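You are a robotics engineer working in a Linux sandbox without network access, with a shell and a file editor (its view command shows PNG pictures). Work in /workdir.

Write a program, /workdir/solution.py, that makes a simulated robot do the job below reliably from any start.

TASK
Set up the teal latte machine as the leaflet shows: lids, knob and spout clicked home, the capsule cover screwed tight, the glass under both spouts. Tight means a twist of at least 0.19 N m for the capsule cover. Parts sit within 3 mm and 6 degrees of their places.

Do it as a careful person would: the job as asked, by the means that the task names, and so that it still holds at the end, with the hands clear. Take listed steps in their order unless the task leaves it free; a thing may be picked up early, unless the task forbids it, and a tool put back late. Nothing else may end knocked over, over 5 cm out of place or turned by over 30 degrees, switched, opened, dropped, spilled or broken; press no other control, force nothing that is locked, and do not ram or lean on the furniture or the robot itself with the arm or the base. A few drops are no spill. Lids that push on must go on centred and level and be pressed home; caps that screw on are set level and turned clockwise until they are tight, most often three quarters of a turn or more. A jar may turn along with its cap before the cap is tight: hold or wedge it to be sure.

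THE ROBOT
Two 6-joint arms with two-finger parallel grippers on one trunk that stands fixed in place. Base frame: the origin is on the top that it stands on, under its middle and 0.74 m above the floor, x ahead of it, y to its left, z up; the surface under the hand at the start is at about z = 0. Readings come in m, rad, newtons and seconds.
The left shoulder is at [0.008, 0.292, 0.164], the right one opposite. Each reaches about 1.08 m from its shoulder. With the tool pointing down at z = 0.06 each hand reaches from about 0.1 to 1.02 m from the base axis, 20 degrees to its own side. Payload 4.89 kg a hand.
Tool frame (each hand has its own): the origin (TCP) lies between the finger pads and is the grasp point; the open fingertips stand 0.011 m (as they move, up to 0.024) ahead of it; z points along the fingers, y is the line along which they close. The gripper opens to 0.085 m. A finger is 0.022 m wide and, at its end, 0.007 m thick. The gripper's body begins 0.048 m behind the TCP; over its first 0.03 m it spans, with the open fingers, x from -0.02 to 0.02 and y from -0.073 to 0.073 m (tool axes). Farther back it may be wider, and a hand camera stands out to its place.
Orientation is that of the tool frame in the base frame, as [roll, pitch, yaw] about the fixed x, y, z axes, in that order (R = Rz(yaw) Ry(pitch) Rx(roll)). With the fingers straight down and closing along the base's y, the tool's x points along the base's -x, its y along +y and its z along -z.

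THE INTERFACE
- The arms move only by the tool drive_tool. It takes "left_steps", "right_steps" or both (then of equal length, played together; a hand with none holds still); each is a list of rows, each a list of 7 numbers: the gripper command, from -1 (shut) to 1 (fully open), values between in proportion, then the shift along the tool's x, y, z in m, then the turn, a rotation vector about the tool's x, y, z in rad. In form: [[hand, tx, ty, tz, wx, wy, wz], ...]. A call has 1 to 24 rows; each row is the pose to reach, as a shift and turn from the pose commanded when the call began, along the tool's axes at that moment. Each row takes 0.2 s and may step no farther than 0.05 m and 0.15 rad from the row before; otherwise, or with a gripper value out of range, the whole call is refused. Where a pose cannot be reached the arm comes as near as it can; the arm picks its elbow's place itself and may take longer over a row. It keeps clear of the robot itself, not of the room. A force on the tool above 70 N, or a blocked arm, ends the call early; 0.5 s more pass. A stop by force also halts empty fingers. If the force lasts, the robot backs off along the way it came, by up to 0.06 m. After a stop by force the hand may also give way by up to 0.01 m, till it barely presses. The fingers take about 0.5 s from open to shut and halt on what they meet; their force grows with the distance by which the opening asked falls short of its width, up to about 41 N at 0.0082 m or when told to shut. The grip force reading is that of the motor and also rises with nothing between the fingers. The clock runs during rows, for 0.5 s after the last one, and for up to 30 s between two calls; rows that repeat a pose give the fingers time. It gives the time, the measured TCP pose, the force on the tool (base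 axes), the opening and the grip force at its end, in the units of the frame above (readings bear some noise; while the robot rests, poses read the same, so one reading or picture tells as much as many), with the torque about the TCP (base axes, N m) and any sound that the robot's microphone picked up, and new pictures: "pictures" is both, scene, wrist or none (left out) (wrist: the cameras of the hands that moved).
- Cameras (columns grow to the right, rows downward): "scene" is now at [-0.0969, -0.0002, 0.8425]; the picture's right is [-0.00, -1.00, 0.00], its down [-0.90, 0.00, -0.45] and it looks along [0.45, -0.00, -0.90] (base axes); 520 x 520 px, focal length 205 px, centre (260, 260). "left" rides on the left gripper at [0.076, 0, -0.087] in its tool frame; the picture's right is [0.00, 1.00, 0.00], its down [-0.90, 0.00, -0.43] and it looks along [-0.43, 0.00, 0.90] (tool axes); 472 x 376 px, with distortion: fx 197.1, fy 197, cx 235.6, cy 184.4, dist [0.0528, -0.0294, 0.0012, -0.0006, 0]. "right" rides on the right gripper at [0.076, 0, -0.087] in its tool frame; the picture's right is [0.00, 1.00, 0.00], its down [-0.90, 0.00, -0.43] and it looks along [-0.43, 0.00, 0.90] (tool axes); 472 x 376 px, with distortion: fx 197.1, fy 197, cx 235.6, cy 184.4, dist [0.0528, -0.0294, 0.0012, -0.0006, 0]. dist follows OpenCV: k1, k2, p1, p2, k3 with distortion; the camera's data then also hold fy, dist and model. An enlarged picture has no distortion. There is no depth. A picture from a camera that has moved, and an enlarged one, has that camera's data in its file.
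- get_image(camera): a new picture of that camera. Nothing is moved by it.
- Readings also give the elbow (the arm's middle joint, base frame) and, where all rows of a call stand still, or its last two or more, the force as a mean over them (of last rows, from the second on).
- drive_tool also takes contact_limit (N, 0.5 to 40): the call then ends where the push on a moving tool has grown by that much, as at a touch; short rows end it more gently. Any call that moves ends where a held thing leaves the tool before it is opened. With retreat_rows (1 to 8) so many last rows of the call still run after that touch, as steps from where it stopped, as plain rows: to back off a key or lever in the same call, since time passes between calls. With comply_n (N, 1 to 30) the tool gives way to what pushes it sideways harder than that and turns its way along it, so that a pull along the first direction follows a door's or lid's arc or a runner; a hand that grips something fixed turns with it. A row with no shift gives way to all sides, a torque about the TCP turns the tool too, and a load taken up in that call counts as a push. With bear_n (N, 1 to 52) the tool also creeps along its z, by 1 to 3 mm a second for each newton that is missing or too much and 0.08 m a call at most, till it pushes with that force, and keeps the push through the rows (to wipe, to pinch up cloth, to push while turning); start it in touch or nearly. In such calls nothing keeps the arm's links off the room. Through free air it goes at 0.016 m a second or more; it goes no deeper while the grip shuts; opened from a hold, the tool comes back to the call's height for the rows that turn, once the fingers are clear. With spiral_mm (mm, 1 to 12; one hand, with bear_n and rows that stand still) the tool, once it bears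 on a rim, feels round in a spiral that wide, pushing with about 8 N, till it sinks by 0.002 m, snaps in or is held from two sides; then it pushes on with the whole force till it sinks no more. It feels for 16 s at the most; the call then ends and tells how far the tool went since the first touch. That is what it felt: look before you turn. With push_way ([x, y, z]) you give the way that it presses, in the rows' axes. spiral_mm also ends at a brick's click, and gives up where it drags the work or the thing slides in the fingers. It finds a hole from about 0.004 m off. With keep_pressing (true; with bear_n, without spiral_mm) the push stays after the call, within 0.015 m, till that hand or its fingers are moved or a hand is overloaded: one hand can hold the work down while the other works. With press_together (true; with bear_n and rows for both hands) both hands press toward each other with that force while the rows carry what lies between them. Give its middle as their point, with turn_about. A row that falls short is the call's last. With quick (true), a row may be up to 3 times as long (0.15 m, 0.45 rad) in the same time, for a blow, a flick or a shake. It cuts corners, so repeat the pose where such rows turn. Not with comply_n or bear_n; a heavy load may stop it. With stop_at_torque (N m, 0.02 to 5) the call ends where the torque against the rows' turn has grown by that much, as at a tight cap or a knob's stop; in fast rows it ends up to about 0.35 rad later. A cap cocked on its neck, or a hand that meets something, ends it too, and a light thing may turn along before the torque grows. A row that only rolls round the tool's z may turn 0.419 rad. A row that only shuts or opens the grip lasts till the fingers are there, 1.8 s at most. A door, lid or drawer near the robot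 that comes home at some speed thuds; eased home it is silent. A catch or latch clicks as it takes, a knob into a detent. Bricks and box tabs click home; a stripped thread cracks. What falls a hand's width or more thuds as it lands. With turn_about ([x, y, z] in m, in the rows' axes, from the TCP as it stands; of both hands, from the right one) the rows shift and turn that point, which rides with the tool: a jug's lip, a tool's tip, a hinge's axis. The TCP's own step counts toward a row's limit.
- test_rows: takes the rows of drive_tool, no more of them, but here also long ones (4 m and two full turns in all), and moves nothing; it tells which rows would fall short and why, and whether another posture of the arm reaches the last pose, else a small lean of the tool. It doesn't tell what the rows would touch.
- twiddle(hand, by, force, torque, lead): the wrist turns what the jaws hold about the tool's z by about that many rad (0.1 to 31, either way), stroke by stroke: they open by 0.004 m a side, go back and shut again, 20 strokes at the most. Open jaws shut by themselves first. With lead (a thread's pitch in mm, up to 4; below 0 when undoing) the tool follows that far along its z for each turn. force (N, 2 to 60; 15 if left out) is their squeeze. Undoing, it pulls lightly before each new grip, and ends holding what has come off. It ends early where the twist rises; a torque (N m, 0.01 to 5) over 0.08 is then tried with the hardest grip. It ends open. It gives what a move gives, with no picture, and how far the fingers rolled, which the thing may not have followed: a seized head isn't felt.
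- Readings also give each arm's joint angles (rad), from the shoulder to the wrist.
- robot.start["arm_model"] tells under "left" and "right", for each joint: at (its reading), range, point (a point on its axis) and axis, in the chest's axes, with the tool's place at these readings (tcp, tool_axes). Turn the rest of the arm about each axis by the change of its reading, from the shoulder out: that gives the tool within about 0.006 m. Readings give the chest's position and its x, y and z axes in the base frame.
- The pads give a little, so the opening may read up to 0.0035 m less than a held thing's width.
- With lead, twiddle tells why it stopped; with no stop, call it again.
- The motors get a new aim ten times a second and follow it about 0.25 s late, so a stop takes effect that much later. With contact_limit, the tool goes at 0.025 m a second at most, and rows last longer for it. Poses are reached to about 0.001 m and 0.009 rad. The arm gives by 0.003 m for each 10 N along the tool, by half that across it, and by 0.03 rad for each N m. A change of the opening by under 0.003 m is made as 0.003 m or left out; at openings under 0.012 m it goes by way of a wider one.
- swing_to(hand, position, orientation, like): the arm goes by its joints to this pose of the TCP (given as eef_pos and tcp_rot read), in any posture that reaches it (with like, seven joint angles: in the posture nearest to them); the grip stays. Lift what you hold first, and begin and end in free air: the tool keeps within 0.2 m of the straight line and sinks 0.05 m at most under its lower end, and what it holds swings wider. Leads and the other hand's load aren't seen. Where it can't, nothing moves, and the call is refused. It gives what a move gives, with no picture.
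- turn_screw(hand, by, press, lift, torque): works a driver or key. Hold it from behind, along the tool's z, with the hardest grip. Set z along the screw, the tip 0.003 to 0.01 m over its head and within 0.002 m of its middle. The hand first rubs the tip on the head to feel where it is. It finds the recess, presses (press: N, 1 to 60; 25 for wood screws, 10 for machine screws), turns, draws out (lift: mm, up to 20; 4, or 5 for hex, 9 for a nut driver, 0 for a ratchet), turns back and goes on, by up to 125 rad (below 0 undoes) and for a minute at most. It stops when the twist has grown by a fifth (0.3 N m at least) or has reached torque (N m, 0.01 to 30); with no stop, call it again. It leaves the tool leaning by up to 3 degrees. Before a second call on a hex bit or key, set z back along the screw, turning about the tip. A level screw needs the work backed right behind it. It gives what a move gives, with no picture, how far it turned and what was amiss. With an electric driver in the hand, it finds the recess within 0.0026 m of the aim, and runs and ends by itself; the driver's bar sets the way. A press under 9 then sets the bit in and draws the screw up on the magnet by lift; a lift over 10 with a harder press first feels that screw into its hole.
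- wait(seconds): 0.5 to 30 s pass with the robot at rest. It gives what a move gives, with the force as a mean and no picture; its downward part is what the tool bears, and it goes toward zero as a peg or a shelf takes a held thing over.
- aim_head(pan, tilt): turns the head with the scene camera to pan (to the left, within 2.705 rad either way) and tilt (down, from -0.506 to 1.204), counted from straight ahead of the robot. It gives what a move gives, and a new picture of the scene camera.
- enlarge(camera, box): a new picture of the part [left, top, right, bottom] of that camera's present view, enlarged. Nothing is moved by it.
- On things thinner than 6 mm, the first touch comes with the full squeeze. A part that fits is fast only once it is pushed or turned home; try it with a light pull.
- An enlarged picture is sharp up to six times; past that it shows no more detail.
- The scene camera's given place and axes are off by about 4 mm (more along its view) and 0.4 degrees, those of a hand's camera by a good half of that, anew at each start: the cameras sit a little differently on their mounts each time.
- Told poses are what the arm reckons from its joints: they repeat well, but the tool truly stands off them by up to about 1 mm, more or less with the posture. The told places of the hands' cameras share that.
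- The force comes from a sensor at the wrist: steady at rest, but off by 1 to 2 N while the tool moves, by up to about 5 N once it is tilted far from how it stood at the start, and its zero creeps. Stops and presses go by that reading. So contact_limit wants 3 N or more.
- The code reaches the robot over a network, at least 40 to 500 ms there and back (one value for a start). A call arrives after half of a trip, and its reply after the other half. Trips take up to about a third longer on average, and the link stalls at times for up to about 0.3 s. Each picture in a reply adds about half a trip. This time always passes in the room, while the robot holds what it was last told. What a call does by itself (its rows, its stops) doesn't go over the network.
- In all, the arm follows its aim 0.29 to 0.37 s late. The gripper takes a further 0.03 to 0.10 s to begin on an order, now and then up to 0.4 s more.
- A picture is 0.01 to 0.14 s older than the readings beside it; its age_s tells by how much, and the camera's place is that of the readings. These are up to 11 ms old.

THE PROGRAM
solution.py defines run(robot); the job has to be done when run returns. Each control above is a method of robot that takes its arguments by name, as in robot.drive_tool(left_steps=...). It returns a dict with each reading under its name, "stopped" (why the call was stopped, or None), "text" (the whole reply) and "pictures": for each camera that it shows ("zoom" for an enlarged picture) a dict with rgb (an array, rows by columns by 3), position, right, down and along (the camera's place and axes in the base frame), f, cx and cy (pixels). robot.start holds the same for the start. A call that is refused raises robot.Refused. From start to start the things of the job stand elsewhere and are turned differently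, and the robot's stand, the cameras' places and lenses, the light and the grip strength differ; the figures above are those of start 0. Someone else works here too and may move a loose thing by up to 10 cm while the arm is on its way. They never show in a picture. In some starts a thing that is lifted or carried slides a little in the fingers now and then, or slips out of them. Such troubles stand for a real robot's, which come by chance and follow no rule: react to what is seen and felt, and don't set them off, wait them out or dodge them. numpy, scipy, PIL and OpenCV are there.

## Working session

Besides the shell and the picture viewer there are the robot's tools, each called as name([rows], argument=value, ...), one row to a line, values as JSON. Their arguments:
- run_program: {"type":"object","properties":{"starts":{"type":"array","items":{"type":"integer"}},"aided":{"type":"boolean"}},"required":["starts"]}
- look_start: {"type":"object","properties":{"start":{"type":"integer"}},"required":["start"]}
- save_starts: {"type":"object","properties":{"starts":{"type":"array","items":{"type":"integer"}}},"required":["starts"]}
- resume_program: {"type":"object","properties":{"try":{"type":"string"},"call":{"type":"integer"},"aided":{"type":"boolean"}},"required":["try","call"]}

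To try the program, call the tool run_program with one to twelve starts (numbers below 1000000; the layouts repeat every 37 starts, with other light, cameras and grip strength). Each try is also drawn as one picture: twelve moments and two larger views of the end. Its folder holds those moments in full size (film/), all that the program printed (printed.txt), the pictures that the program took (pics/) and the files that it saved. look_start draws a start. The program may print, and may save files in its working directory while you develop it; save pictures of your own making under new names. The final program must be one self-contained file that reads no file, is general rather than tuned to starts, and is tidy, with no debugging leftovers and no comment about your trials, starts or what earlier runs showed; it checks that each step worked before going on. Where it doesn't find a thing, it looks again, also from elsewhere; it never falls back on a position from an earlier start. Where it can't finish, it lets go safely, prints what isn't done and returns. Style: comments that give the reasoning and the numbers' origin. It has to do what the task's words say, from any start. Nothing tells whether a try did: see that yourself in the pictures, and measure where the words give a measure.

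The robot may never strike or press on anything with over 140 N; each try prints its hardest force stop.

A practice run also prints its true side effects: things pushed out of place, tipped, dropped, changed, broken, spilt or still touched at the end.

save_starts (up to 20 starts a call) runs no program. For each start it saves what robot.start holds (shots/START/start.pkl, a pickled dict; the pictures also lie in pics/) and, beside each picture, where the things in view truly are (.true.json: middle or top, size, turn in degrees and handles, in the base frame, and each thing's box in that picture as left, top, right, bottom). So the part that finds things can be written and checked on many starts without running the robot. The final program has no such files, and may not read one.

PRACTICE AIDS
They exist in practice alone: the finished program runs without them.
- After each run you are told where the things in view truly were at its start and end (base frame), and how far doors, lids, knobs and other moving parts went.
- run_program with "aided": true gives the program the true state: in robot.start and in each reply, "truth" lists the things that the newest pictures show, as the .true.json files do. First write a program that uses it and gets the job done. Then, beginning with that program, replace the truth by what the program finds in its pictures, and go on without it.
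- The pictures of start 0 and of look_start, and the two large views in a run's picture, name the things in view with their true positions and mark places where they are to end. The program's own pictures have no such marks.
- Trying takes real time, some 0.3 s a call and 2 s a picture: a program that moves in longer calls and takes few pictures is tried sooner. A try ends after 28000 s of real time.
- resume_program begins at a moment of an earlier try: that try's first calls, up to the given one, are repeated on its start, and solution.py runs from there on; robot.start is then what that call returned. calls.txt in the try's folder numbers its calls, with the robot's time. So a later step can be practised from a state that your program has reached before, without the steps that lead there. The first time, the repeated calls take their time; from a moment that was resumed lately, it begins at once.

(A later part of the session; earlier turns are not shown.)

run_program(starts=[148,149,150,151,152,153,154,155,156,157,158,159], aided=true)

```text
start 148: the program ran to its end; ended at 716 s after 387 calls; force stops 0; side effects: none; picture: runs/016_start148/film.png
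truly, at the start (base frame, m): teal latte machine middle [0.373, -0.061, 0.092], turned -94.0 degrees; small drip tray middle [0.122, -0.079, 0.012], turned -168.0 degrees; drip grid middle [0.526, 0.214, 0.007], turned 114.0 degrees; tall water tank middle [0.259, 0.342, 0.07], turned -142.0 degrees; short milk container middle [0.468, -0.384, 0.048], turned 72.0 degrees; suction tube middle [0.273, -0.353, 0.069], turned -79.0 degrees; latte glass middle [0.171, 0.129, 0.038], turned -28.0 degrees; water tank lid middle [0.461, 0.332, 0.013], turned -142.0 degrees; capsule cover middle [0.222, 0.027, 0.023], turned -92.0 degrees; frothing lid middle [0.366, -0.378, 0.015], turned 92.0 degrees; froth knob middle [0.251, -0.424, 0.011], turned -26.0 degrees; milk spout middle [0.259, -0.282, 0.038], turned -79.0 degrees; leaflet middle [0.624, -0.07, 0.233], turned -90.0 degrees; letter d middle [0.443, -0.546, 0.038], turned -90.0 degrees; letter h middle [0.387, -0.546, 0.038], turned -90.0 degrees; letter e middle [0.443, -0.592, 0.038], turned -90.0 degrees
truly, at the end (base frame, m): teal latte machine middle [0.373, -0.061, 0.092], turned -94.0 degrees; small drip tray middle [0.122, -0.079, 0.012], turned -168.0 degrees; drip grid middle [0.526, 0.214, 0.007], turned 114.0 degrees; tall water tank middle [0.259, 0.342, 0.07], turned -142.0 degrees; short milk container middle [0.322, -0.152, 0.06], turned 86.0 degrees; latte glass middle [0.171, 0.129, 0.038], turned -28.0 degrees; water tank lid middle [0.461, 0.332, 0.013], turned -142.0 degrees; capsule cover middle [0.222, 0.027, 0.023], turned -92.0 degrees; frothing lid middle [0.322, -0.152, 0.116], turned -94.0 degrees; froth knob middle [0.325, -0.166, 0.142], turned 119.0 degrees; milk spout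 middle [0.313, -0.101, 0.134], turned -95.0 degrees; leaflet middle [0.624, -0.07, 0.233], turned -90.0 degrees; drying block middle [0.264, -0.308, 0.018], turned -78.0 degrees; letter d middle [0.443, -0.546, 0.038], turned -90.0 degrees; letter h middle [0.387, -0.546, 0.038], turned -90.0 degrees
#240 LAID froth knob [0.38, -0.4, 0.014] 90
#339 while laying: the fingers met something on their way down to the milk spout
#386 Not fitted: []
off: 7
calls 387 time 715 cpu 84

start 149: the program ran to its end; ended at 1382 s after 482 calls; force stops 0; side effects: none; picture: runs/016_start149/film.png
truly, at the start (base frame, m): teal latte machine middle [0.397, -0.015, 0.092], turned -91.0 degrees; small drip tray middle [0.4, 0.21, 0.012], turned 13.0 degrees; drip grid middle [0.138, 0.123, 0.007], turned -12.0 degrees; tall water tank middle [0.337, 0.421, 0.07], turned 115.0 degrees; purple coffee capsule middle [0.449, -0.221, 0.013], turned -43.0 degrees; short milk container middle [0.242, -0.334, 0.048], turned -25.0 degrees; suction tube middle [0.342, -0.299, 0.069], turned -86.0 degrees; latte glass middle [0.223, 0.138, 0.038], turned 163.0 degrees; water tank lid middle [0.509, 0.303, 0.013], turned -126.0 degrees; capsule cover middle [0.265, 0.239, 0.023], turned 126.0 degrees; frothing lid middle [0.221, -0.078, 0.015], turned -42.0 degrees; froth knob middle [0.344, -0.417, 0.011], turned -25.0 degrees; milk spout middle [0.337, -0.227, 0.038], turned -86.0 degrees; leaflet middle [0.624, -0.02, 0.233], turned -90.0 degrees; drying block middle [0.339, -0.252, 0.018], turned -86.0 degrees; letter d middle [0.443, -0.496, 0.038], turned -90.0 degrees
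truly, at the end (base frame, m): teal latte machine middle [0.397, -0.015, 0.092], turned -91.0 degrees; small drip tray middle [0.4, 0.21, 0.012], turned 13.0 degrees; drip grid middle [0.138, 0.123, 0.007], turned -12.0 degrees; tall water tank middle [0.337, 0.421, 0.07], turned 115.0 degrees; short milk container middle [0.253, -0.345, 0.048], turned -22.0 degrees; suction tube middle [0.342, -0.299, 0.069], turned -86.0 degrees; latte glass middle [0.223, 0.138, 0.038], turned 163.0 degrees; water tank lid middle [0.509, 0.303, 0.013], turned -126.0 degrees; capsule cover middle [0.422, -0.019, 0.198], turned 109.0 degrees; frothing lid middle [0.221, -0.078, 0.015], turned -42.0 degrees; froth knob middle [0.344, -0.417, 0.011], turned -25.0 degrees; milk spout middle [0.337, -0.227, 0.038], turned -86.0 degrees; leaflet middle [0.624, -0.02, 0.233], turned -90.0 degrees; drying block middle [0.339, -0.252, 0.018], turned -86.0 degrees; letter d middle [0.443, -0.496, 0.038], turned -90.0 degrees; letter h middle [0.387, -0.496, 0.038], turned -90.0 degrees
#43 TRUTH MOVED short milk container [0.242, -0.334, 0.048] -> [0.253, -0.345, 0.048] tilt 0
#55 TRUTH MOVED purple coffee capsule [0.449, -0.221, 0.013] -> [0.448, -0.214, 0.013] tilt 0
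#56 while laying: the fingers did not meet the capsule
#136 TRUTH MOVED capsule cover [0.48, 0.459, 0.027] -> [0.475, 0.459, 0.028] tilt 90
#139 LAID capsule cover [0.475, 0.459, 0.028] 90
#165 Trouble: the capsule cover does not show where it was.
#226 TRUTH MOVED capsule cover [0.477, 0.46, 0.028] -> [0.484, 0.434, 0.022] tilt 147
#227 Trouble: the fingers did not meet the capsule cover.
#276 Trouble: no free way for the right hand.
#312 TRUTH MOVED capsule cover [0.481, 0.459, 0.029] -> [0.473, 0.46, 0.027] tilt 90
#434 Trouble: no free way for the left hand.
#441 Trouble: no free way for the left hand.
#481 Not fitted: []
off: 10
calls 482 time 1381 cpu 133

start 150: the program ran to its end; ended at 1034 s after 510 calls; force stops 0; side effects: none; picture: runs/016_start150/film.png
truly, at the start (base frame, m): teal latte machine middle [0.357, 0.035, 0.092], turned -91.0 degrees; small drip tray middle [0.186, 0.398, 0.012], turned -25.0 degrees; drip grid middle [0.174, 0.046, 0.007], turned -155.0 degrees; tall water tank middle [0.413, 0.285, 0.07], turned 167.0 degrees; purple coffee capsule middle [0.182, -0.101, 0.013], turned 102.0 degrees; short milk container middle [0.379, -0.23, 0.048], turned 174.0 degrees; suction tube middle [0.296, -0.272, 0.069], turned -84.0 degrees; latte glass middle [0.074, 0.236, 0.038], turned 91.0 degrees; water tank lid middle [0.36, 0.414, 0.013], turned 68.0 degrees; capsule cover middle [0.193, 0.187, 0.023], turned 152.0 degrees; frothing lid middle [0.143, -0.241, 0.015], turned 161.0 degrees; froth knob middle [0.39, -0.349, 0.011], turned -83.0 degrees; milk spout middle [0.288, -0.2, 0.038], turned -84.0 degrees; leaflet middle [0.579, 0.031, 0.233], turned -90.0 degrees; letter d middle [0.393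, -0.446, 0.038], turned -90.0 degrees; letter e middle [0.393, -0.492, 0.038], turned -90.0 degrees
truly, at the end (base frame, m): teal latte machine middle [0.357, 0.035, 0.092], turned -91.0 degrees; small drip tray middle [0.186, 0.398, 0.012], turned -25.0 degrees; drip grid middle [0.174, 0.046, 0.007], turned -155.0 degrees; tall water tank middle [0.413, 0.285, 0.07], turned 167.0 degrees; purple coffee capsule middle [0.182, -0.101, 0.013], turned 102.0 degrees; short milk container middle [0.311, -0.06, 0.06], turned 89.0 degrees; suction tube middle [0.296, -0.272, 0.069], turned -84.0 degrees; latte glass middle [0.074, 0.236, 0.038], turned 91.0 degrees; water tank lid middle [0.36, 0.414, 0.013], turned 68.0 degrees; capsule cover middle [0.193, 0.187, 0.023], turned 152.0 degrees; frothing lid middle [0.311, -0.06, 0.116], turned -91.0 degrees; froth knob middle [0.39, -0.349, 0.011], turned -83.0 degrees; milk spout middle [0.425, -0.151, 0.006], turned -69.0 degrees; leaflet middle [0.579, 0.031, 0.233], turned -90.0 degrees; letter d middle [0.393, -0.446, 0.038], turned -90.0 degrees; letter h middle [0.337, -0.446, 0.038], turned -90.0 degrees
#103 while laying: the fingers met something on their way down to the frothing lid
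#177 Trouble: the milk spout does not show where it was.
#195 Trouble: the milk spout does not show where it was.
#213 Trouble: the milk spout does not show where it was.
#238 Trouble: the milk spout has slipped out of the fingers.
#245 Trouble: no free way for the left hand.
#252 Trouble: no free way for the left hand.
#259 Trouble: no free way for the left hand.
#266 Trouble: no free way for the left hand.
#273 Trouble: no free way for the left hand.
#281 Trouble: no free way for the left hand.
#344 TRUTH MOVED milk spout [0.401, -0.218, 0.006] -> [0.431, -0.144, 0.006] tilt 90
#345 Trouble: the fingers did not meet the milk spout.
#403 Trouble: the right hand was stopped in row 3 (right hand): the force on the tool changed by as much as was asked.
#420 TRUTH MOVED milk spout [0.402, -0.214, 0.006] -> [0.415, -0.151, 0.006] tilt 90
#421 Trouble: the fingers did not meet the milk spout.
#486 TRUTH MOVED milk spout [0.4, -0.22, 0.006] -> [0.425, -0.151, 0.006] tilt 90
#487 Trouble: the fingers did not meet the milk spout.
#509 Giving up: the milk spout could not be fitted.
#509 Not fitted: ['milk spout']
off: 10
calls 510 time 1023 cpu 153

start 151: the program ran to its end; ended at 1802 s after 1163 calls; force stops 0; side effects: none; picture: runs/016_start151/film.png
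truly, at the start (base frame, m): teal latte machine middle [0.373, 0.084, 0.092], turned -93.0 degrees; small drip tray middle [0.455, 0.301, 0.012], turned -48.0 degrees; drip grid middle [0.202, 0.177, 0.007], turned -137.0 degrees; tall water tank middle [0.545, 0.469, 0.07], turned 26.0 degrees; purple coffee capsule middle [0.085, 0.22, 0.013], turned 44.0 degrees; short milk container middle [0.518, -0.206, 0.048], turned -8.0 degrees; suction tube middle [0.259, -0.204, 0.069], turned -120.0 degrees; latte glass middle [0.378, 0.516, 0.038], turned -31.0 degrees; water tank lid middle [0.365, 0.408, 0.013], turned -94.0 degrees; capsule cover middle [0.313, 0.308, 0.023], turned 151.0 degrees; frothing lid middle [0.386, -0.233, 0.015], turned 95.0 degrees; froth knob middle [0.402, -0.15, 0.011], turned -21.0 degrees; milk spout middle [0.295, -0.141, 0.038], turned -120.0 degrees; leaflet middle [0.624, 0.08, 0.233], turned -90.0 degrees; drying block middle [0.282, -0.163, 0.018], turned -120.0 degrees; letter d middle [0.443, -0.396, 0.038], turned -90.0 degrees
truly, at the end (base frame, m): teal latte machine middle [0.373, 0.084, 0.092], turned -93.0 degrees; small drip tray middle [0.455, 0.301, 0.012], turned -48.0 degrees; drip grid middle [0.202, 0.177, 0.007], turned -137.0 degrees; tall water tank middle [0.545, 0.469, 0.07], turned 26.0 degrees; purple coffee capsule middle [0.085, 0.22, 0.013], turned 44.0 degrees; short milk container middle [0.323, -0.008, 0.06], turned 87.0 degrees; latte glass middle [0.378, 0.516, 0.038], turned -31.0 degrees; water tank lid middle [0.365, 0.408, 0.013], turned -94.0 degrees; capsule cover middle [0.313, 0.308, 0.023], turned 151.0 degrees; frothing lid middle [0.323, -0.008, 0.116], turned -93.0 degrees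; froth knob middle [0.327, -0.022, 0.142], turned -55.0 degrees; milk spout middle [0.139, -0.14, 0.006], turned -93.0 degrees; leaflet middle [0.624, 0.08, 0.233], turned -90.0 degrees; drying block middle [0.282, -0.164, 0.018], turned -120.0 degrees; letter d middle [0.443, -0.396, 0.038], turned -90.0 degrees; letter h middle [0.387, -0.396, 0.038], turned -90.0 degrees
#53 TRUTH MOVED short milk container [0.518, -0.206, 0.048] -> [0.498, -0.267, 0.048] tilt 0
#55 Trouble: the milk container does not show where it was.
#266 TRUTH MOVED froth knob [0.462, -0.225, 0.029] -> [0.471, -0.219, 0.011] tilt 180
#270 LAID froth knob [0.471, -0.219, 0.011] 180
#300 TRUTH MOVED froth knob [0.461, -0.22, 0.014] -> [0.461, -0.213, 0.014] tilt 90
#362 Trouble: the froth knob has slipped out of the fingers.
#558 LAID milk spout [0.159, -0.123, 0.006] 90
#581 Trouble: the milk spout has slipped out of the fingers.
#638 TRUTH MOVED milk spout [0.14, -0.141, 0.006] -> [0.157, -0.216, 0.006] tilt 90
#639 Trouble: the fingers did not meet the milk spout.
#669 Trouble: the fingers did not meet the milk spout.
#723 TRUTH MOVED milk spout [0.14, -0.141, 0.006] -> [0.156, -0.208, 0.006] tilt 90
#724 Trouble: the fingers did not meet the milk spout.
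#780 TRUTH MOVED milk spout [0.14, -0.141, 0.006] -> [0.203, -0.259, 0.006] tilt 90
#781 Trouble: the fingers did not meet the milk spout.
#812 TRUTH MOVED milk spout [0.203, -0.259, 0.006] -> [0.141, -0.227, 0.006] tilt 90
#813 Trouble: the fingers did not meet the milk spout.
#865 TRUTH MOVED milk spout [0.141, -0.142, 0.006] -> [0.144, -0.312, 0.006] tilt 90
#866 Trouble: the fingers did not meet the milk spout.
#905 Trouble: the fingers did not meet the milk spout.
#931 Trouble: the milk spout has slipped out of the fingers.
#993 Trouble: the milk spout has slipped out of the fingers.
#1048 Trouble: the milk spout has slipped out of the fingers.
#1113 TRUTH MOVED milk spout [0.139, -0.122, 0.006] -> [0.169, -0.21, 0.006] tilt 90
#1114 Trouble: the fingers did not meet the milk spout.
#1153 Giving up: the milk spout could not be fitted.
#1162 Not fitted: ['milk spout']
off: 8
calls 1163 time 1802 cpu 253

start 152: the program ran to its end; ended at 623 s after 317 calls; force stops 0; side effects: none; picture: runs/016_start152/film.png
truly, at the start (base frame, m): teal latte machine middle [0.345, 0.083, 0.092], turned -90.0 degrees; small drip tray middle [0.381, 0.35, 0.012], turned -28.0 degrees; drip grid middle [0.053, 0.105, 0.007], turned -126.0 degrees; tall water tank middle [0.543, 0.411, 0.07], turned 28.0 degrees; purple coffee capsule middle [0.199, 0.117, 0.013], turned 127.0 degrees; short milk container middle [0.475, -0.207, 0.048], turned -56.0 degrees; suction tube middle [0.227, -0.209, 0.069], turned -98.0 degrees; latte glass middle [0.3, 0.54, 0.038], turned -78.0 degrees; water tank lid middle [0.072, 0.291, 0.013], turned 126.0 degrees; capsule cover middle [0.192, 0.01, 0.023], turned -81.0 degrees; frothing lid middle [0.332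, -0.194, 0.015], turned 44.0 degrees; froth knob middle [0.205, -0.054, 0.011], turned 100.0 degrees; milk spout middle [0.237, -0.137, 0.038], turned -98.0 degrees; leaflet middle [0.568, 0.074, 0.233], turned -91.0 degrees; letter d middle [0.393, -0.396, 0.038], turned -90.0 degrees; letter h middle [0.337, -0.396, 0.038], turned -90.0 degrees
truly, at the end (base frame, m): teal latte machine middle [0.345, 0.083, 0.092], turned -90.0 degrees; small drip tray middle [0.381, 0.35, 0.012], turned -28.0 degrees; drip grid middle [0.053, 0.105, 0.007], turned -126.0 degrees; tall water tank middle [0.543, 0.411, 0.07], turned 28.0 degrees; short milk container middle [0.475, -0.207, 0.048], turned -56.0 degrees; suction tube middle [0.227, -0.209, 0.069], turned -98.0 degrees; latte glass middle [0.3, 0.54, 0.038], turned -78.0 degrees; capsule cover middle [0.37, 0.08, 0.198], turned 83.0 degrees; frothing lid middle [0.332, -0.194, 0.015], turned 44.0 degrees; froth knob middle [0.205, -0.054, 0.011], turned 100.0 degrees; milk spout middle [0.237, -0.137, 0.038], turned -98.0 degrees; leaflet middle [0.568, 0.074, 0.233], turned -91.0 degrees; letter d middle [0.393, -0.396, 0.038], turned -90.0 degrees; letter h middle [0.337, -0.396, 0.038], turned -90.0 degrees; letter e middle [0.393, -0.442, 0.038], turned -90.0 degrees; letter i middle [0.337, -0.442, 0.038], turned -90.0 degrees
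#62 while laying: the left hand fell short of its goal
#64 Trouble: the left hand fell short of its goal.
#166 while laying: the right hand was stopped in row 7 (right hand): the force on the tool changed by as much as was asked
#172 TRUTH MOVED capsule cover [0.101, -0.14, 0.027] -> [0.101, -0.144, 0.028] tilt 90
#190 TRUTH MOVED capsule cover [0.101, -0.144, 0.028] -> [0.036, -0.124, 0.028] tilt 90
#192 Trouble: the capsule cover does not show where it was.
#316 Not fitted: []
off: 10
calls 317 time 623 cpu 98

start 153: the program ran to its end; ended at 1200 s after 688 calls; force stops 0; side effects: none; picture: runs/016_start153/film.png
truly, at the start (base frame, m): teal latte machine middle [0.407, 0.072, 0.092], turned -87.0 degrees; small drip tray middle [0.209, 0.085, 0.012], turned 105.0 degrees; drip grid middle [0.217, -0.019, 0.007], turned -70.0 degrees; tall water tank middle [0.49, 0.337, 0.07], turned 102.0 degrees; purple coffee capsule middle [0.263, -0.261, 0.013], turned -55.0 degrees; short milk container middle [0.435, -0.127, 0.048], turned 0.0 degrees; suction tube middle [0.381, -0.293, 0.069], turned -71.0 degrees; water tank lid middle [0.315, 0.303, 0.013], turned -174.0 degrees; capsule cover middle [0.149, 0.175, 0.023], turned 159.0 degrees; frothing lid middle [0.157, -0.109, 0.015], turned -13.0 degrees; froth knob middle [0.282, -0.139, 0.011], turned -66.0 degrees; milk spout middle [0.358, -0.224, 0.038], turned -71.0 degrees; leaflet middle [0.624, 0.03, 0.233], turned -90.0 degrees; letter d middle [0.443, -0.446, 0.038], turned -90.0 degrees; letter e middle [0.443, -0.492, 0.038], turned -90.0 degrees; drying block middle [0.366, -0.249, 0.018], turned -71.0 degrees
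truly, at the end (base frame, m): teal latte machine middle [0.407, 0.072, 0.092], turned -87.0 degrees; small drip tray middle [0.33, 0.457, 0.012], turned 95.0 degrees; drip grid middle [0.217, -0.019, 0.007], turned -70.0 degrees; tall water tank middle [0.49, 0.337, 0.07], turned 102.0 degrees; purple coffee capsule middle [0.263, -0.261, 0.013], turned -55.0 degrees; short milk container middle [0.435, -0.127, 0.048], turned 0.0 degrees; suction tube middle [0.381, -0.293, 0.069], turned -71.0 degrees; latte glass middle [0.136, 0.315, 0.038], turned -4.0 degrees; water tank lid middle [0.315, 0.303, 0.013], turned -174.0 degrees; capsule cover middle [0.149, 0.175, 0.023], turned 159.0 degrees; frothing lid middle [0.157, -0.109, 0.015], turned -13.0 degrees; froth knob middle [0.282, -0.139, 0.011], turned -66.0 degrees; milk spout middle [0.358, -0.224, 0.038], turned -71.0 degrees; leaflet middle [0.624, 0.03, 0.233], turned -90.0 degrees; drying block middle [0.366, -0.249, 0.018], turned -71.0 degrees
#84 LAID drip tray [0.161, 0.081, 0.037] 90
#434 Trouble: the drip tray has slipped out of the fingers.
#620 Trouble: the drip tray has slipped out of the fingers.
#685 Trouble: the drip tray has slipped out of the fingers.
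#685 Giving up: the drip tray could not be fitted.
#687 Not fitted: ['drip tray', 'drip grid', 'glass']
off: 12
calls 688 time 1199 cpu 154

start 154: the program ran to its end; ended at 578 s after 367 calls; force stops 0; side effects: none; picture: runs/016_start154/film.png
truly, at the start (base frame, m): teal latte machine middle [0.395, 0.083, 0.092], turned -90.0 degrees; small drip tray middle [0.231, 0.304, 0.012], turned 171.0 degrees; drip grid middle [0.216, 0.191, 0.007], turned -106.0 degrees; tall water tank middle [0.4, 0.317, 0.07], turned 168.0 degrees; purple coffee capsule middle [0.206, -0.183, 0.013], turned 61.0 degrees; short milk container middle [0.438, -0.155, 0.048], turned 18.0 degrees; suction tube middle [0.308, -0.223, 0.069], turned -81.0 degrees; latte glass middle [0.239, 0.1, 0.038], turned 100.0 degrees; water tank lid middle [0.476, 0.439, 0.013], turned 4.0 degrees; capsule cover middle [0.154, 0.083, 0.023], turned 56.0 degrees; frothing lid middle [0.156, -0.03, 0.015], turned 43.0 degrees; froth knob middle [0.376, -0.26, 0.011], turned 161.0 degrees; milk spout middle [0.297, -0.151, 0.038], turned -81.0 degrees; leaflet middle [0.624, 0.08, 0.233], turned -90.0 degrees; letter d middle [0.443, -0.396, 0.038], turned -90.0 degrees; letter h middle [0.387, -0.396, 0.038], turned -90.0 degrees
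truly, at the end (base frame, m): teal latte machine middle [0.395, 0.083, 0.092], turned -90.0 degrees; small drip tray middle [0.231, 0.304, 0.012], turned 171.0 degrees; drip grid middle [0.216, 0.191, 0.007], turned -106.0 degrees; tall water tank middle [0.416, 0.173, 0.082], turned 90.0 degrees; purple coffee capsule middle [0.206, -0.183, 0.013], turned 61.0 degrees; short milk container middle [0.35, -0.012, 0.06], turned 90.0 degrees; suction tube middle [0.308, -0.223, 0.069], turned -81.0 degrees; latte glass middle [0.239, 0.1, 0.038], turned 100.0 degrees; water tank lid middle [0.416, 0.173, 0.159], turned 90.0 degrees; capsule cover middle [0.154, 0.083, 0.023], turned 56.0 degrees; frothing lid middle [0.156, -0.03, 0.015], turned 43.0 degrees; froth knob middle [0.376, -0.26, 0.011], turned 161.0 degrees; milk spout middle [0.297, -0.151, 0.038], turned -81.0 degrees; leaflet middle [0.624, 0.08, 0.233], turned -90.0 degrees; letter f middle [0.443, -0.488, 0.038], turned -90.0 degrees; letter e middle [0.443, -0.442, 0.038], turned -90.0 degrees
#117 LAID tank lid [0.336, 0.399, 0.014] 149
#163 TRUTH MOVED water tank lid [0.364, 0.401, 0.028] -> [0.409, 0.399, 0.047] tilt 65
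#175 TRUTH MOVED water tank lid [0.409, 0.399, 0.047] -> [0.385, 0.389, 0.056] tilt 151
#178 Trouble: the tank lid does not show where it was.
#267 LAID milk container [0.4, 0.359, 0.038] 90
#278 TRUTH MOVED short milk container [0.4, 0.359, 0.038] -> [0.439, 0.402, 0.038] tilt 90
#280 Trouble: the milk container does not show where it was.
#366 Not fitted: []
off: 9
calls 367 time 578 cpu 118

start 155: the program ran to its end; ended at 1903 s after 710 calls; force stops 0; side effects: none; picture: runs/016_start155/film.png
truly, at the start (base frame, m): teal latte machine middle [0.385, 0.027, 0.092], turned -90.0 degrees; small drip tray middle [0.171, 0.298, 0.012], turned 87.0 degrees; drip grid middle [0.119, -0.094, 0.007], turned 123.0 degrees; tall water tank middle [0.512, 0.283, 0.07], turned -120.0 degrees; purple coffee capsule middle [0.438, -0.175, 0.013], turned 145.0 degrees; short milk container middle [0.307, -0.35, 0.048], turned 97.0 degrees; suction tube middle [0.271, -0.246, 0.069], turned -89.0 degrees; latte glass middle [0.371, 0.255, 0.038], turned 26.0 degrees; water tank lid middle [0.177, 0.109, 0.013], turned 177.0 degrees; capsule cover middle [0.21, 0.005, 0.023], turned -43.0 degrees; frothing lid middle [0.469, -0.316, 0.015], turned 134.0 degrees; froth knob middle [0.174, -0.201, 0.011], turned 72.0 degrees; milk spout middle [0.27, -0.173, 0.038], turned -89.0 degrees; leaflet middle [0.623, -0.024, 0.233], turned -88.0 degrees; drying block middle [0.271, -0.199, 0.018], turned -89.0 degrees; letter d middle [0.443, -0.496, 0.038], turned -90.0 degrees
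truly, at the end (base frame, m): teal latte machine middle [0.383, 0.023, 0.092], turned -88.0 degrees; small drip tray middle [0.339, 0.019, 0.02], turned -88.0 degrees; drip grid middle [0.169, -0.408, 0.028], turned -175.0 degrees; tall water tank middle [0.512, 0.283, 0.07], turned -120.0 degrees; purple coffee capsule middle [0.438, -0.175, 0.013], turned 145.0 degrees; short milk container middle [0.307, -0.35, 0.048], turned 97.0 degrees; suction tube middle [0.271, -0.246, 0.069], turned -89.0 degrees; latte glass middle [0.371, 0.255, 0.038], turned 26.0 degrees; water tank lid middle [0.177, 0.109, 0.013], turned 177.0 degrees; capsule cover middle [0.235, -0.079, 0.023], turned -43.0 degrees; frothing lid middle [0.469, -0.316, 0.015], turned 134.0 degrees; froth knob middle [0.174, -0.201, 0.011], turned 72.0 degrees; milk spout middle [0.27, -0.173, 0.038], turned -89.0 degrees; leaflet middle [0.623, -0.024, 0.233], turned -88.0 degrees; letter d middle [0.443, -0.496, 0.038], turned -90.0 degrees; letter h middle [0.387, -0.496, 0.038], turned -90.0 degrees
#58 Trouble: the drip tray has slipped out of the fingers.
#270 Trouble: the right hand was stopped in row 3 (right hand): the arm was blocked (forearm on something outside).
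#283 Trouble: the fingers met something on their way down to the drip tray.
#319 Trouble: the right hand was stopped in row 5 (right hand): the arm was blocked (forearm on something outside).
#329 Trouble: the right hand was stopped in row 7 (right hand): the arm was blocked (forearm on something outside).
#338 Trouble: the right hand was stopped in row 6 (right hand): the arm was blocked (forearm on something outside).
#348 Trouble: the right hand was stopped in row 6 (right hand): the arm was blocked.
#424 Trouble: the drip tray has slipped out of the fingers.
#504 while laying: the drip grid has slipped out of the fingers
#576 Trouble: the drip grid is nowhere to be seen.
#643 Trouble: the drip grid is nowhere to be seen.
#708 Trouble: the drip grid is nowhere to be seen.
#708 Giving up: the drip grid could not be fitted.
#709 Not fitted: ['drip grid', 'glass']
off: 11
calls 710 time 1902 cpu 205

start 156: the program ran to its end; ended at 934 s after 443 calls; force stops 0; side effects: none; picture: runs/016_start156/film.png
truly, at the start (base frame, m): teal latte machine middle [0.306, -0.015, 0.092], turned -88.0 degrees; small drip tray middle [0.204, 0.197, 0.012], turned -115.0 degrees; drip grid middle [0.402, 0.263, 0.007], turned -13.0 degrees; tall water tank middle [0.308, 0.213, 0.07], turned -75.0 degrees; purple coffee capsule middle [0.171, 0.033, 0.013], turned 124.0 degrees; short milk container middle [0.064, -0.163, 0.048], turned -138.0 degrees; suction tube middle [0.213, -0.319, 0.069], turned -84.0 degrees; latte glass middle [0.164, 0.296, 0.038], turned 147.0 degrees; water tank lid middle [0.388, 0.396, 0.013], turned -138.0 degrees; capsule cover middle [0.065, 0.089, 0.023], turned -151.0 degrees; frothing lid middle [0.32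, -0.34, 0.015], turned -113.0 degrees; froth knob middle [0.429, -0.283, 0.011], turned 117.0 degrees; milk spout middle [0.206, -0.247, 0.038], turned -84.0 degrees; leaflet middle [0.519, -0.027, 0.233], turned -89.0 degrees; letter d middle [0.343, -0.496, 0.038], turned -90.0 degrees; letter e middle [0.343, -0.542, 0.038], turned -90.0 degrees
truly, at the end (base frame, m): teal latte machine middle [0.306, -0.015, 0.092], turned -88.0 degrees; small drip tray middle [0.204, 0.197, 0.012], turned -115.0 degrees; drip grid middle [0.402, 0.263, 0.007], turned -13.0 degrees; tall water tank middle [0.308, 0.213, 0.07], turned -75.0 degrees; short milk container middle [0.265, -0.111, 0.06], turned 92.0 degrees; latte glass middle [0.164, 0.296, 0.038], turned 147.0 degrees; water tank lid middle [0.388, 0.396, 0.013], turned -138.0 degrees; capsule cover middle [0.065, 0.089, 0.023], turned -151.0 degrees; frothing lid middle [0.265, -0.111, 0.116], turned -89.0 degrees; froth knob middle [0.269, -0.125, 0.142], turned 51.0 degrees; milk spout middle [0.522, -0.376, 0.006], turned -126.0 degrees; letter d middle [0.343, -0.496, 0.038], turned -90.0 degrees; letter h middle [0.287, -0.496, 0.038], turned -90.0 degrees; letter e middle [0.343, -0.542, 0.038], turned -90.0 degrees; letter i middle [0.287, -0.542, 0.038], turned -90.0 degrees; letter f middle [0.343, -0.588, 0.038], turned -90.0 degrees
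#89 TRUTH MOVED frothing lid [0.32, -0.34, 0.015] -> [0.364, -0.418, 0.015] tilt 0
#91 while laying: the frothing lid does not show where it was
#123 Trouble: the frothing lid has slipped out of the fingers.
#156 Trouble: the frothing lid has slipped out of the fingers.
#176 Trouble: the frothing lid has slipped out of the fingers.
#248 Trouble: the suction tube has slipped out of the fingers.
#384 Trouble: the milk spout has slipped out of the fingers.
#386 Trouble: no free way for the left hand.
#388 Trouble: no free way for the left hand.
#390 Trouble: no free way for the left hand.
#392 Trouble: no free way for the left hand.
#394 Trouble: no free way for the left hand.
#396 Trouble: no free way for the left hand.
#398 Trouble: no free way for the left hand.
#400 Trouble: no free way for the left hand.
#402 Trouble: no free way for the left hand.
#404 Trouble: no free way for the left hand.
#406 Trouble: no free way for the left hand.
#408 Trouble: no free way for the left hand.
#410 Trouble: no free way for the left hand.
#412 Trouble: no free way for the left hand.
#414 Trouble: no free way for the left hand.
#416 Trouble: no free way for the left hand.
#418 Trouble: no free way for the left hand.
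#420 Trouble: no free way for the left hand.
#422 Trouble: no free way for the left hand.
#424 Trouble: no free way for the left hand.
#426 Trouble: no free way for the left hand.
#428 Trouble: no free way for the left hand.
#430 Trouble: no free way for the left hand.
#432 Trouble: no free way for the left hand.
#434 Trouble: no free way for the left hand.
#436 Trouble: no free way for the left hand.
#438 Trouble: no free way for the left hand.
#440 Trouble: no free way for the left hand.
#442 Trouble: no free way for the left hand.
#442 Giving up: the milk spout could not be fitted.
#442 Trouble: no free way for the left hand.
#442 Trouble: no free way for the left hand.
#442 Not fitted: ['milk spout']
off: 8
calls 443 time 820 cpu 201

start 157: the program ran to its end; ended at 1226 s after 764 calls; force stops 0; side effects: none; picture: runs/016_start157/film.png
truly, at the start (base frame, m): teal latte machine middle [0.421, -0.066, 0.092], turned -90.0 degrees; small drip tray middle [0.142, 0.161, 0.012], turned -168.0 degrees; drip grid middle [0.252, -0.002, 0.007], turned -113.0 degrees; tall water tank middle [0.398, 0.177, 0.07], turned -93.0 degrees; purple coffee capsule middle [0.259, -0.126, 0.013], turned 157.0 degrees; short milk container middle [0.49, -0.362, 0.048], turned -57.0 degrees; suction tube middle [0.24, -0.307, 0.069], turned -106.0 degrees; latte glass middle [0.309, 0.164, 0.038], turned -48.0 degrees; water tank lid middle [0.533, 0.257, 0.013], turned 139.0 degrees; capsule cover middle [0.119, -0.108, 0.023], turned 82.0 degrees; frothing lid middle [0.354, -0.293, 0.015], turned 88.0 degrees; froth knob middle [0.141, -0.011, 0.011], turned -64.0 degrees; milk spout middle [0.26, -0.238, 0.038], turned -106.0 degrees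; leaflet middle [0.624, -0.07, 0.233], turned -90.0 degrees; letter d middle [0.443, -0.546, 0.038], turned -90.0 degrees; letter e middle [0.443, -0.592, 0.038], turned -90.0 degrees
truly, at the end (base frame, m): teal latte machine middle [0.421, -0.066, 0.092], turned -90.0 degrees; small drip tray middle [0.298, 0.316, 0.012], turned 102.0 degrees; drip grid middle [0.252, -0.002, 0.007], turned -113.0 degrees; tall water tank middle [0.44, 0.025, 0.082], turned 90.0 degrees; purple coffee capsule middle [0.259, -0.126, 0.013], turned 157.0 degrees; short milk container middle [0.49, -0.362, 0.048], turned -57.0 degrees; suction tube middle [0.24, -0.307, 0.069], turned -106.0 degrees; latte glass middle [0.309, 0.164, 0.038], turned -48.0 degrees; water tank lid middle [0.44, 0.025, 0.159], turned 90.0 degrees; capsule cover middle [0.119, -0.108, 0.023], turned 82.0 degrees; frothing lid middle [0.354, -0.293, 0.015], turned 88.0 degrees; froth knob middle [0.141, -0.011, 0.011], turned -64.0 degrees; milk spout middle [0.26, -0.238, 0.038], turned -106.0 degrees; leaflet middle [0.624, -0.07, 0.233], turned -90.0 degrees; drying block middle [0.253, -0.262, 0.018], turned -106.0 degrees; letter d middle [0.443, -0.546, 0.038], turned -90.0 degrees
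#75 while laying: no free way for the left hand
#225 TRUTH MOVED small drip tray [0.16, 0.143, 0.038] -> [0.16, 0.139, 0.037] tilt 90
#335 Trouble: no free way for the left hand.
#350 Trouble: the drip tray has slipped out of the fingers.
#366 Trouble: no free way for the right hand.
#378 Trouble: no free way for the right hand.
#390 Trouble: no free way for the right hand.
#402 Trouble: no free way for the right hand.
#414 Trouble: no free way for the right hand.
#426 Trouble: no free way for the right hand.
#438 Trouble: no free way for the right hand.
#450 Trouble: no free way for the right hand.
#462 Trouble: no free way for the right hand.
#474 Trouble: no free way for the right hand.
#486 Trouble: no free way for the right hand.
#498 Trouble: no free way for the right hand.
#510 Trouble: no free way for the right hand.
#522 Trouble: no free way for the right hand.
#534 Trouble: no free way for the right hand.
#534 Giving up: the drip tray could not be fitted.
#569 LAID water tank [0.441, 0.401, 0.043] 90
#675 Trouble: the tank lid has slipped out of the fingers.
#763 Not fitted: ['drip tray']
off: 10
calls 764 time 1225 cpu 480

start 158: the program ran to its end; ended at 890 s after 472 calls; force stops 0; side effects: none; picture: runs/016_start158/film.png
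truly, at the start (base frame, m): teal latte machine middle [0.351, -0.01, 0.092], turned -91.0 degrees; small drip tray middle [0.37, 0.405, 0.012], turned -63.0 degrees; drip grid middle [0.172, 0.292, 0.007], turned -68.0 degrees; tall water tank middle [0.41, 0.256, 0.07], turned -180.0 degrees; purple coffee capsule middle [0.188, 0.162, 0.013], turned -131.0 degrees; short milk container middle [0.125, -0.08, 0.048], turned 163.0 degrees; suction tube middle [0.204, -0.31, 0.069], turned -121.0 degrees; latte glass middle [0.152, 0.076, 0.038], turned 179.0 degrees; water tank lid middle [0.519, 0.377, 0.013], turned -40.0 degrees; capsule cover middle [0.296, 0.288, 0.023], turned -116.0 degrees; frothing lid middle [0.387, -0.345, 0.015], turned -177.0 degrees; froth knob middle [0.198, -0.17, 0.011], turned -64.0 degrees; milk spout middle [0.241, -0.248, 0.038], turned -121.0 degrees; leaflet middle [0.574, -0.02, 0.233], turned -90.0 degrees
truly, at the end (base frame, m): teal latte machine middle [0.351, -0.011, 0.092], turned -91.0 degrees; small drip tray middle [0.306, -0.012, 0.02], turned -91.0 degrees; drip grid middle [0.305, -0.013, 0.033], turned 89.0 degrees; tall water tank middle [0.373, 0.08, 0.082], turned 89.0 degrees; short milk container middle [0.305, -0.106, 0.06], turned 89.0 degrees; suction tube middle [0.309, -0.12, 0.083], turned -60.0 degrees; latte glass middle [0.304, -0.012, 0.078], turned -77.0 degrees; water tank lid middle [0.373, 0.079, 0.16], turned -91.0 degrees; capsule cover middle [0.376, -0.014, 0.198], turned 49.0 degrees; frothing lid middle [0.305, -0.106, 0.116], turned -91.0 degrees; froth knob middle [0.309, -0.12, 0.142], turned -78.0 degrees; milk spout middle [0.293, -0.055, 0.134], turned -90.0 degrees; leaflet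 middle [0.574, -0.02, 0.233], turned -90.0 degrees; letter d middle [0.393, -0.496, 0.038], turned -90.0 degrees; letter h middle [0.337, -0.496, 0.038], turned -90.0 degrees; drying block middle [0.227, -0.27, 0.018], turned -121.0 degrees
#471 Not fitted: []
off: []
calls 472 time 890 cpu 95

start 159: the program ran to its end; ended at 2026 s after 958 calls; force stops 0; side effects: none; picture: runs/016_start159/film.png
truly, at the start (base frame, m): teal latte machine middle [0.406, 0.102, 0.092], turned -87.0 degrees; small drip tray middle [0.428, 0.465, 0.012], turned 33.0 degrees; drip grid middle [0.159, 0.298, 0.007], turned -148.0 degrees; tall water tank middle [0.346, 0.341, 0.07], turned 44.0 degrees; purple coffee capsule middle [0.218, 0.012, 0.013], turned -8.0 degrees; short milk container middle [0.443, -0.108, 0.048], turned -90.0 degrees; suction tube middle [0.328, -0.203, 0.069], turned -81.0 degrees; latte glass middle [0.526, 0.413, 0.038], turned -59.0 degrees; water tank lid middle [0.265, 0.479, 0.013], turned 116.0 degrees; capsule cover middle [0.263, 0.125, 0.023], turned -19.0 degrees; frothing lid middle [0.45, -0.252, 0.015], turned -29.0 degrees; froth knob middle [0.165, -0.026, 0.011], turned 173.0 degrees; milk spout middle [0.317, -0.132, 0.038], turned -81.0 degrees; leaflet middle [0.624, 0.08, 0.233], turned -90.0 degrees; letter d middle [0.443, -0.396, 0.038], turned -90.0 degrees; letter e middle [0.443, -0.442, 0.038], turned -90.0 degrees
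truly, at the end (base frame, m): teal latte machine middle [0.406, 0.102, 0.092], turned -87.0 degrees; small drip tray middle [0.361, 0.097, 0.02], turned 93.0 degrees; drip grid middle [0.361, 0.097, 0.033], turned 93.0 degrees; tall water tank middle [0.421, 0.194, 0.082], turned -87.0 degrees; short milk container middle [0.367, 0.005, 0.06], turned -87.0 degrees; suction tube middle [0.372, -0.009, 0.083], turned -42.0 degrees; latte glass middle [0.36, 0.097, 0.078], turned -8.0 degrees; water tank lid middle [0.421, 0.194, 0.159], turned 94.0 degrees; capsule cover middle [0.431, 0.101, 0.198], turned 100.0 degrees; frothing lid middle [0.367, 0.005, 0.116], turned -87.0 degrees; froth knob middle [0.372, -0.009, 0.142], turned 161.0 degrees; milk spout middle [0.351, 0.054, 0.134], turned -86.0 degrees; leaflet middle [0.624, 0.08, 0.233], turned -90.0 degrees; letter d middle [0.443, -0.396, 0.038], turned -90.0 degrees; letter h middle [0.387, -0.396, 0.038], turned -90.0 degrees; letter e middle [0.443, -0.442, 0.038], turned -90.0 degrees
#15 Trouble: the left camera does not show the machine where it was found.
#31 Trouble: the left camera does not show the machine where it was found.
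#45 Trouble: the left camera does not show the machine where it was found.
#59 Trouble: the left camera does not show the machine where it was found.
#75 Trouble: the left camera does not show the machine where it was found.
#89 Trouble: the left camera does not show the machine where it was found.
#103 Trouble: the left camera does not show the machine where it was found.
#847 Trouble: the machine is nowhere to be seen.
#901 Trouble: the machine is nowhere to be seen.
#957 Not fitted: []
off: []
calls 958 time 2026 cpu 368
```

```bash
cd /workdir && ls && wc -l src/* && ls runs | tail -20
```

```text
data
dev
pics
runs
shots
solution.py
src
start0
tools
    89 src/a_geom.py
   151 src/b_shape.py
   282 src/c_kit.py
   253 src/d_view.py
   207 src/e_find.py
   228 src/f_arm.py
   248 src/g_cell.py
   275 src/h_plan.py
   183 src/i_look.py
   339 src/j_job.py
  2255 total
014_start82
014_start83
014_start84
014_start85
015_start111
015_start112
015_start114
015_start118
016_start148
016_start149
016_start150
016_start151
016_start152
016_start153
016_start154
016_start155
016_start156
016_start157
016_start158
016_start159
```

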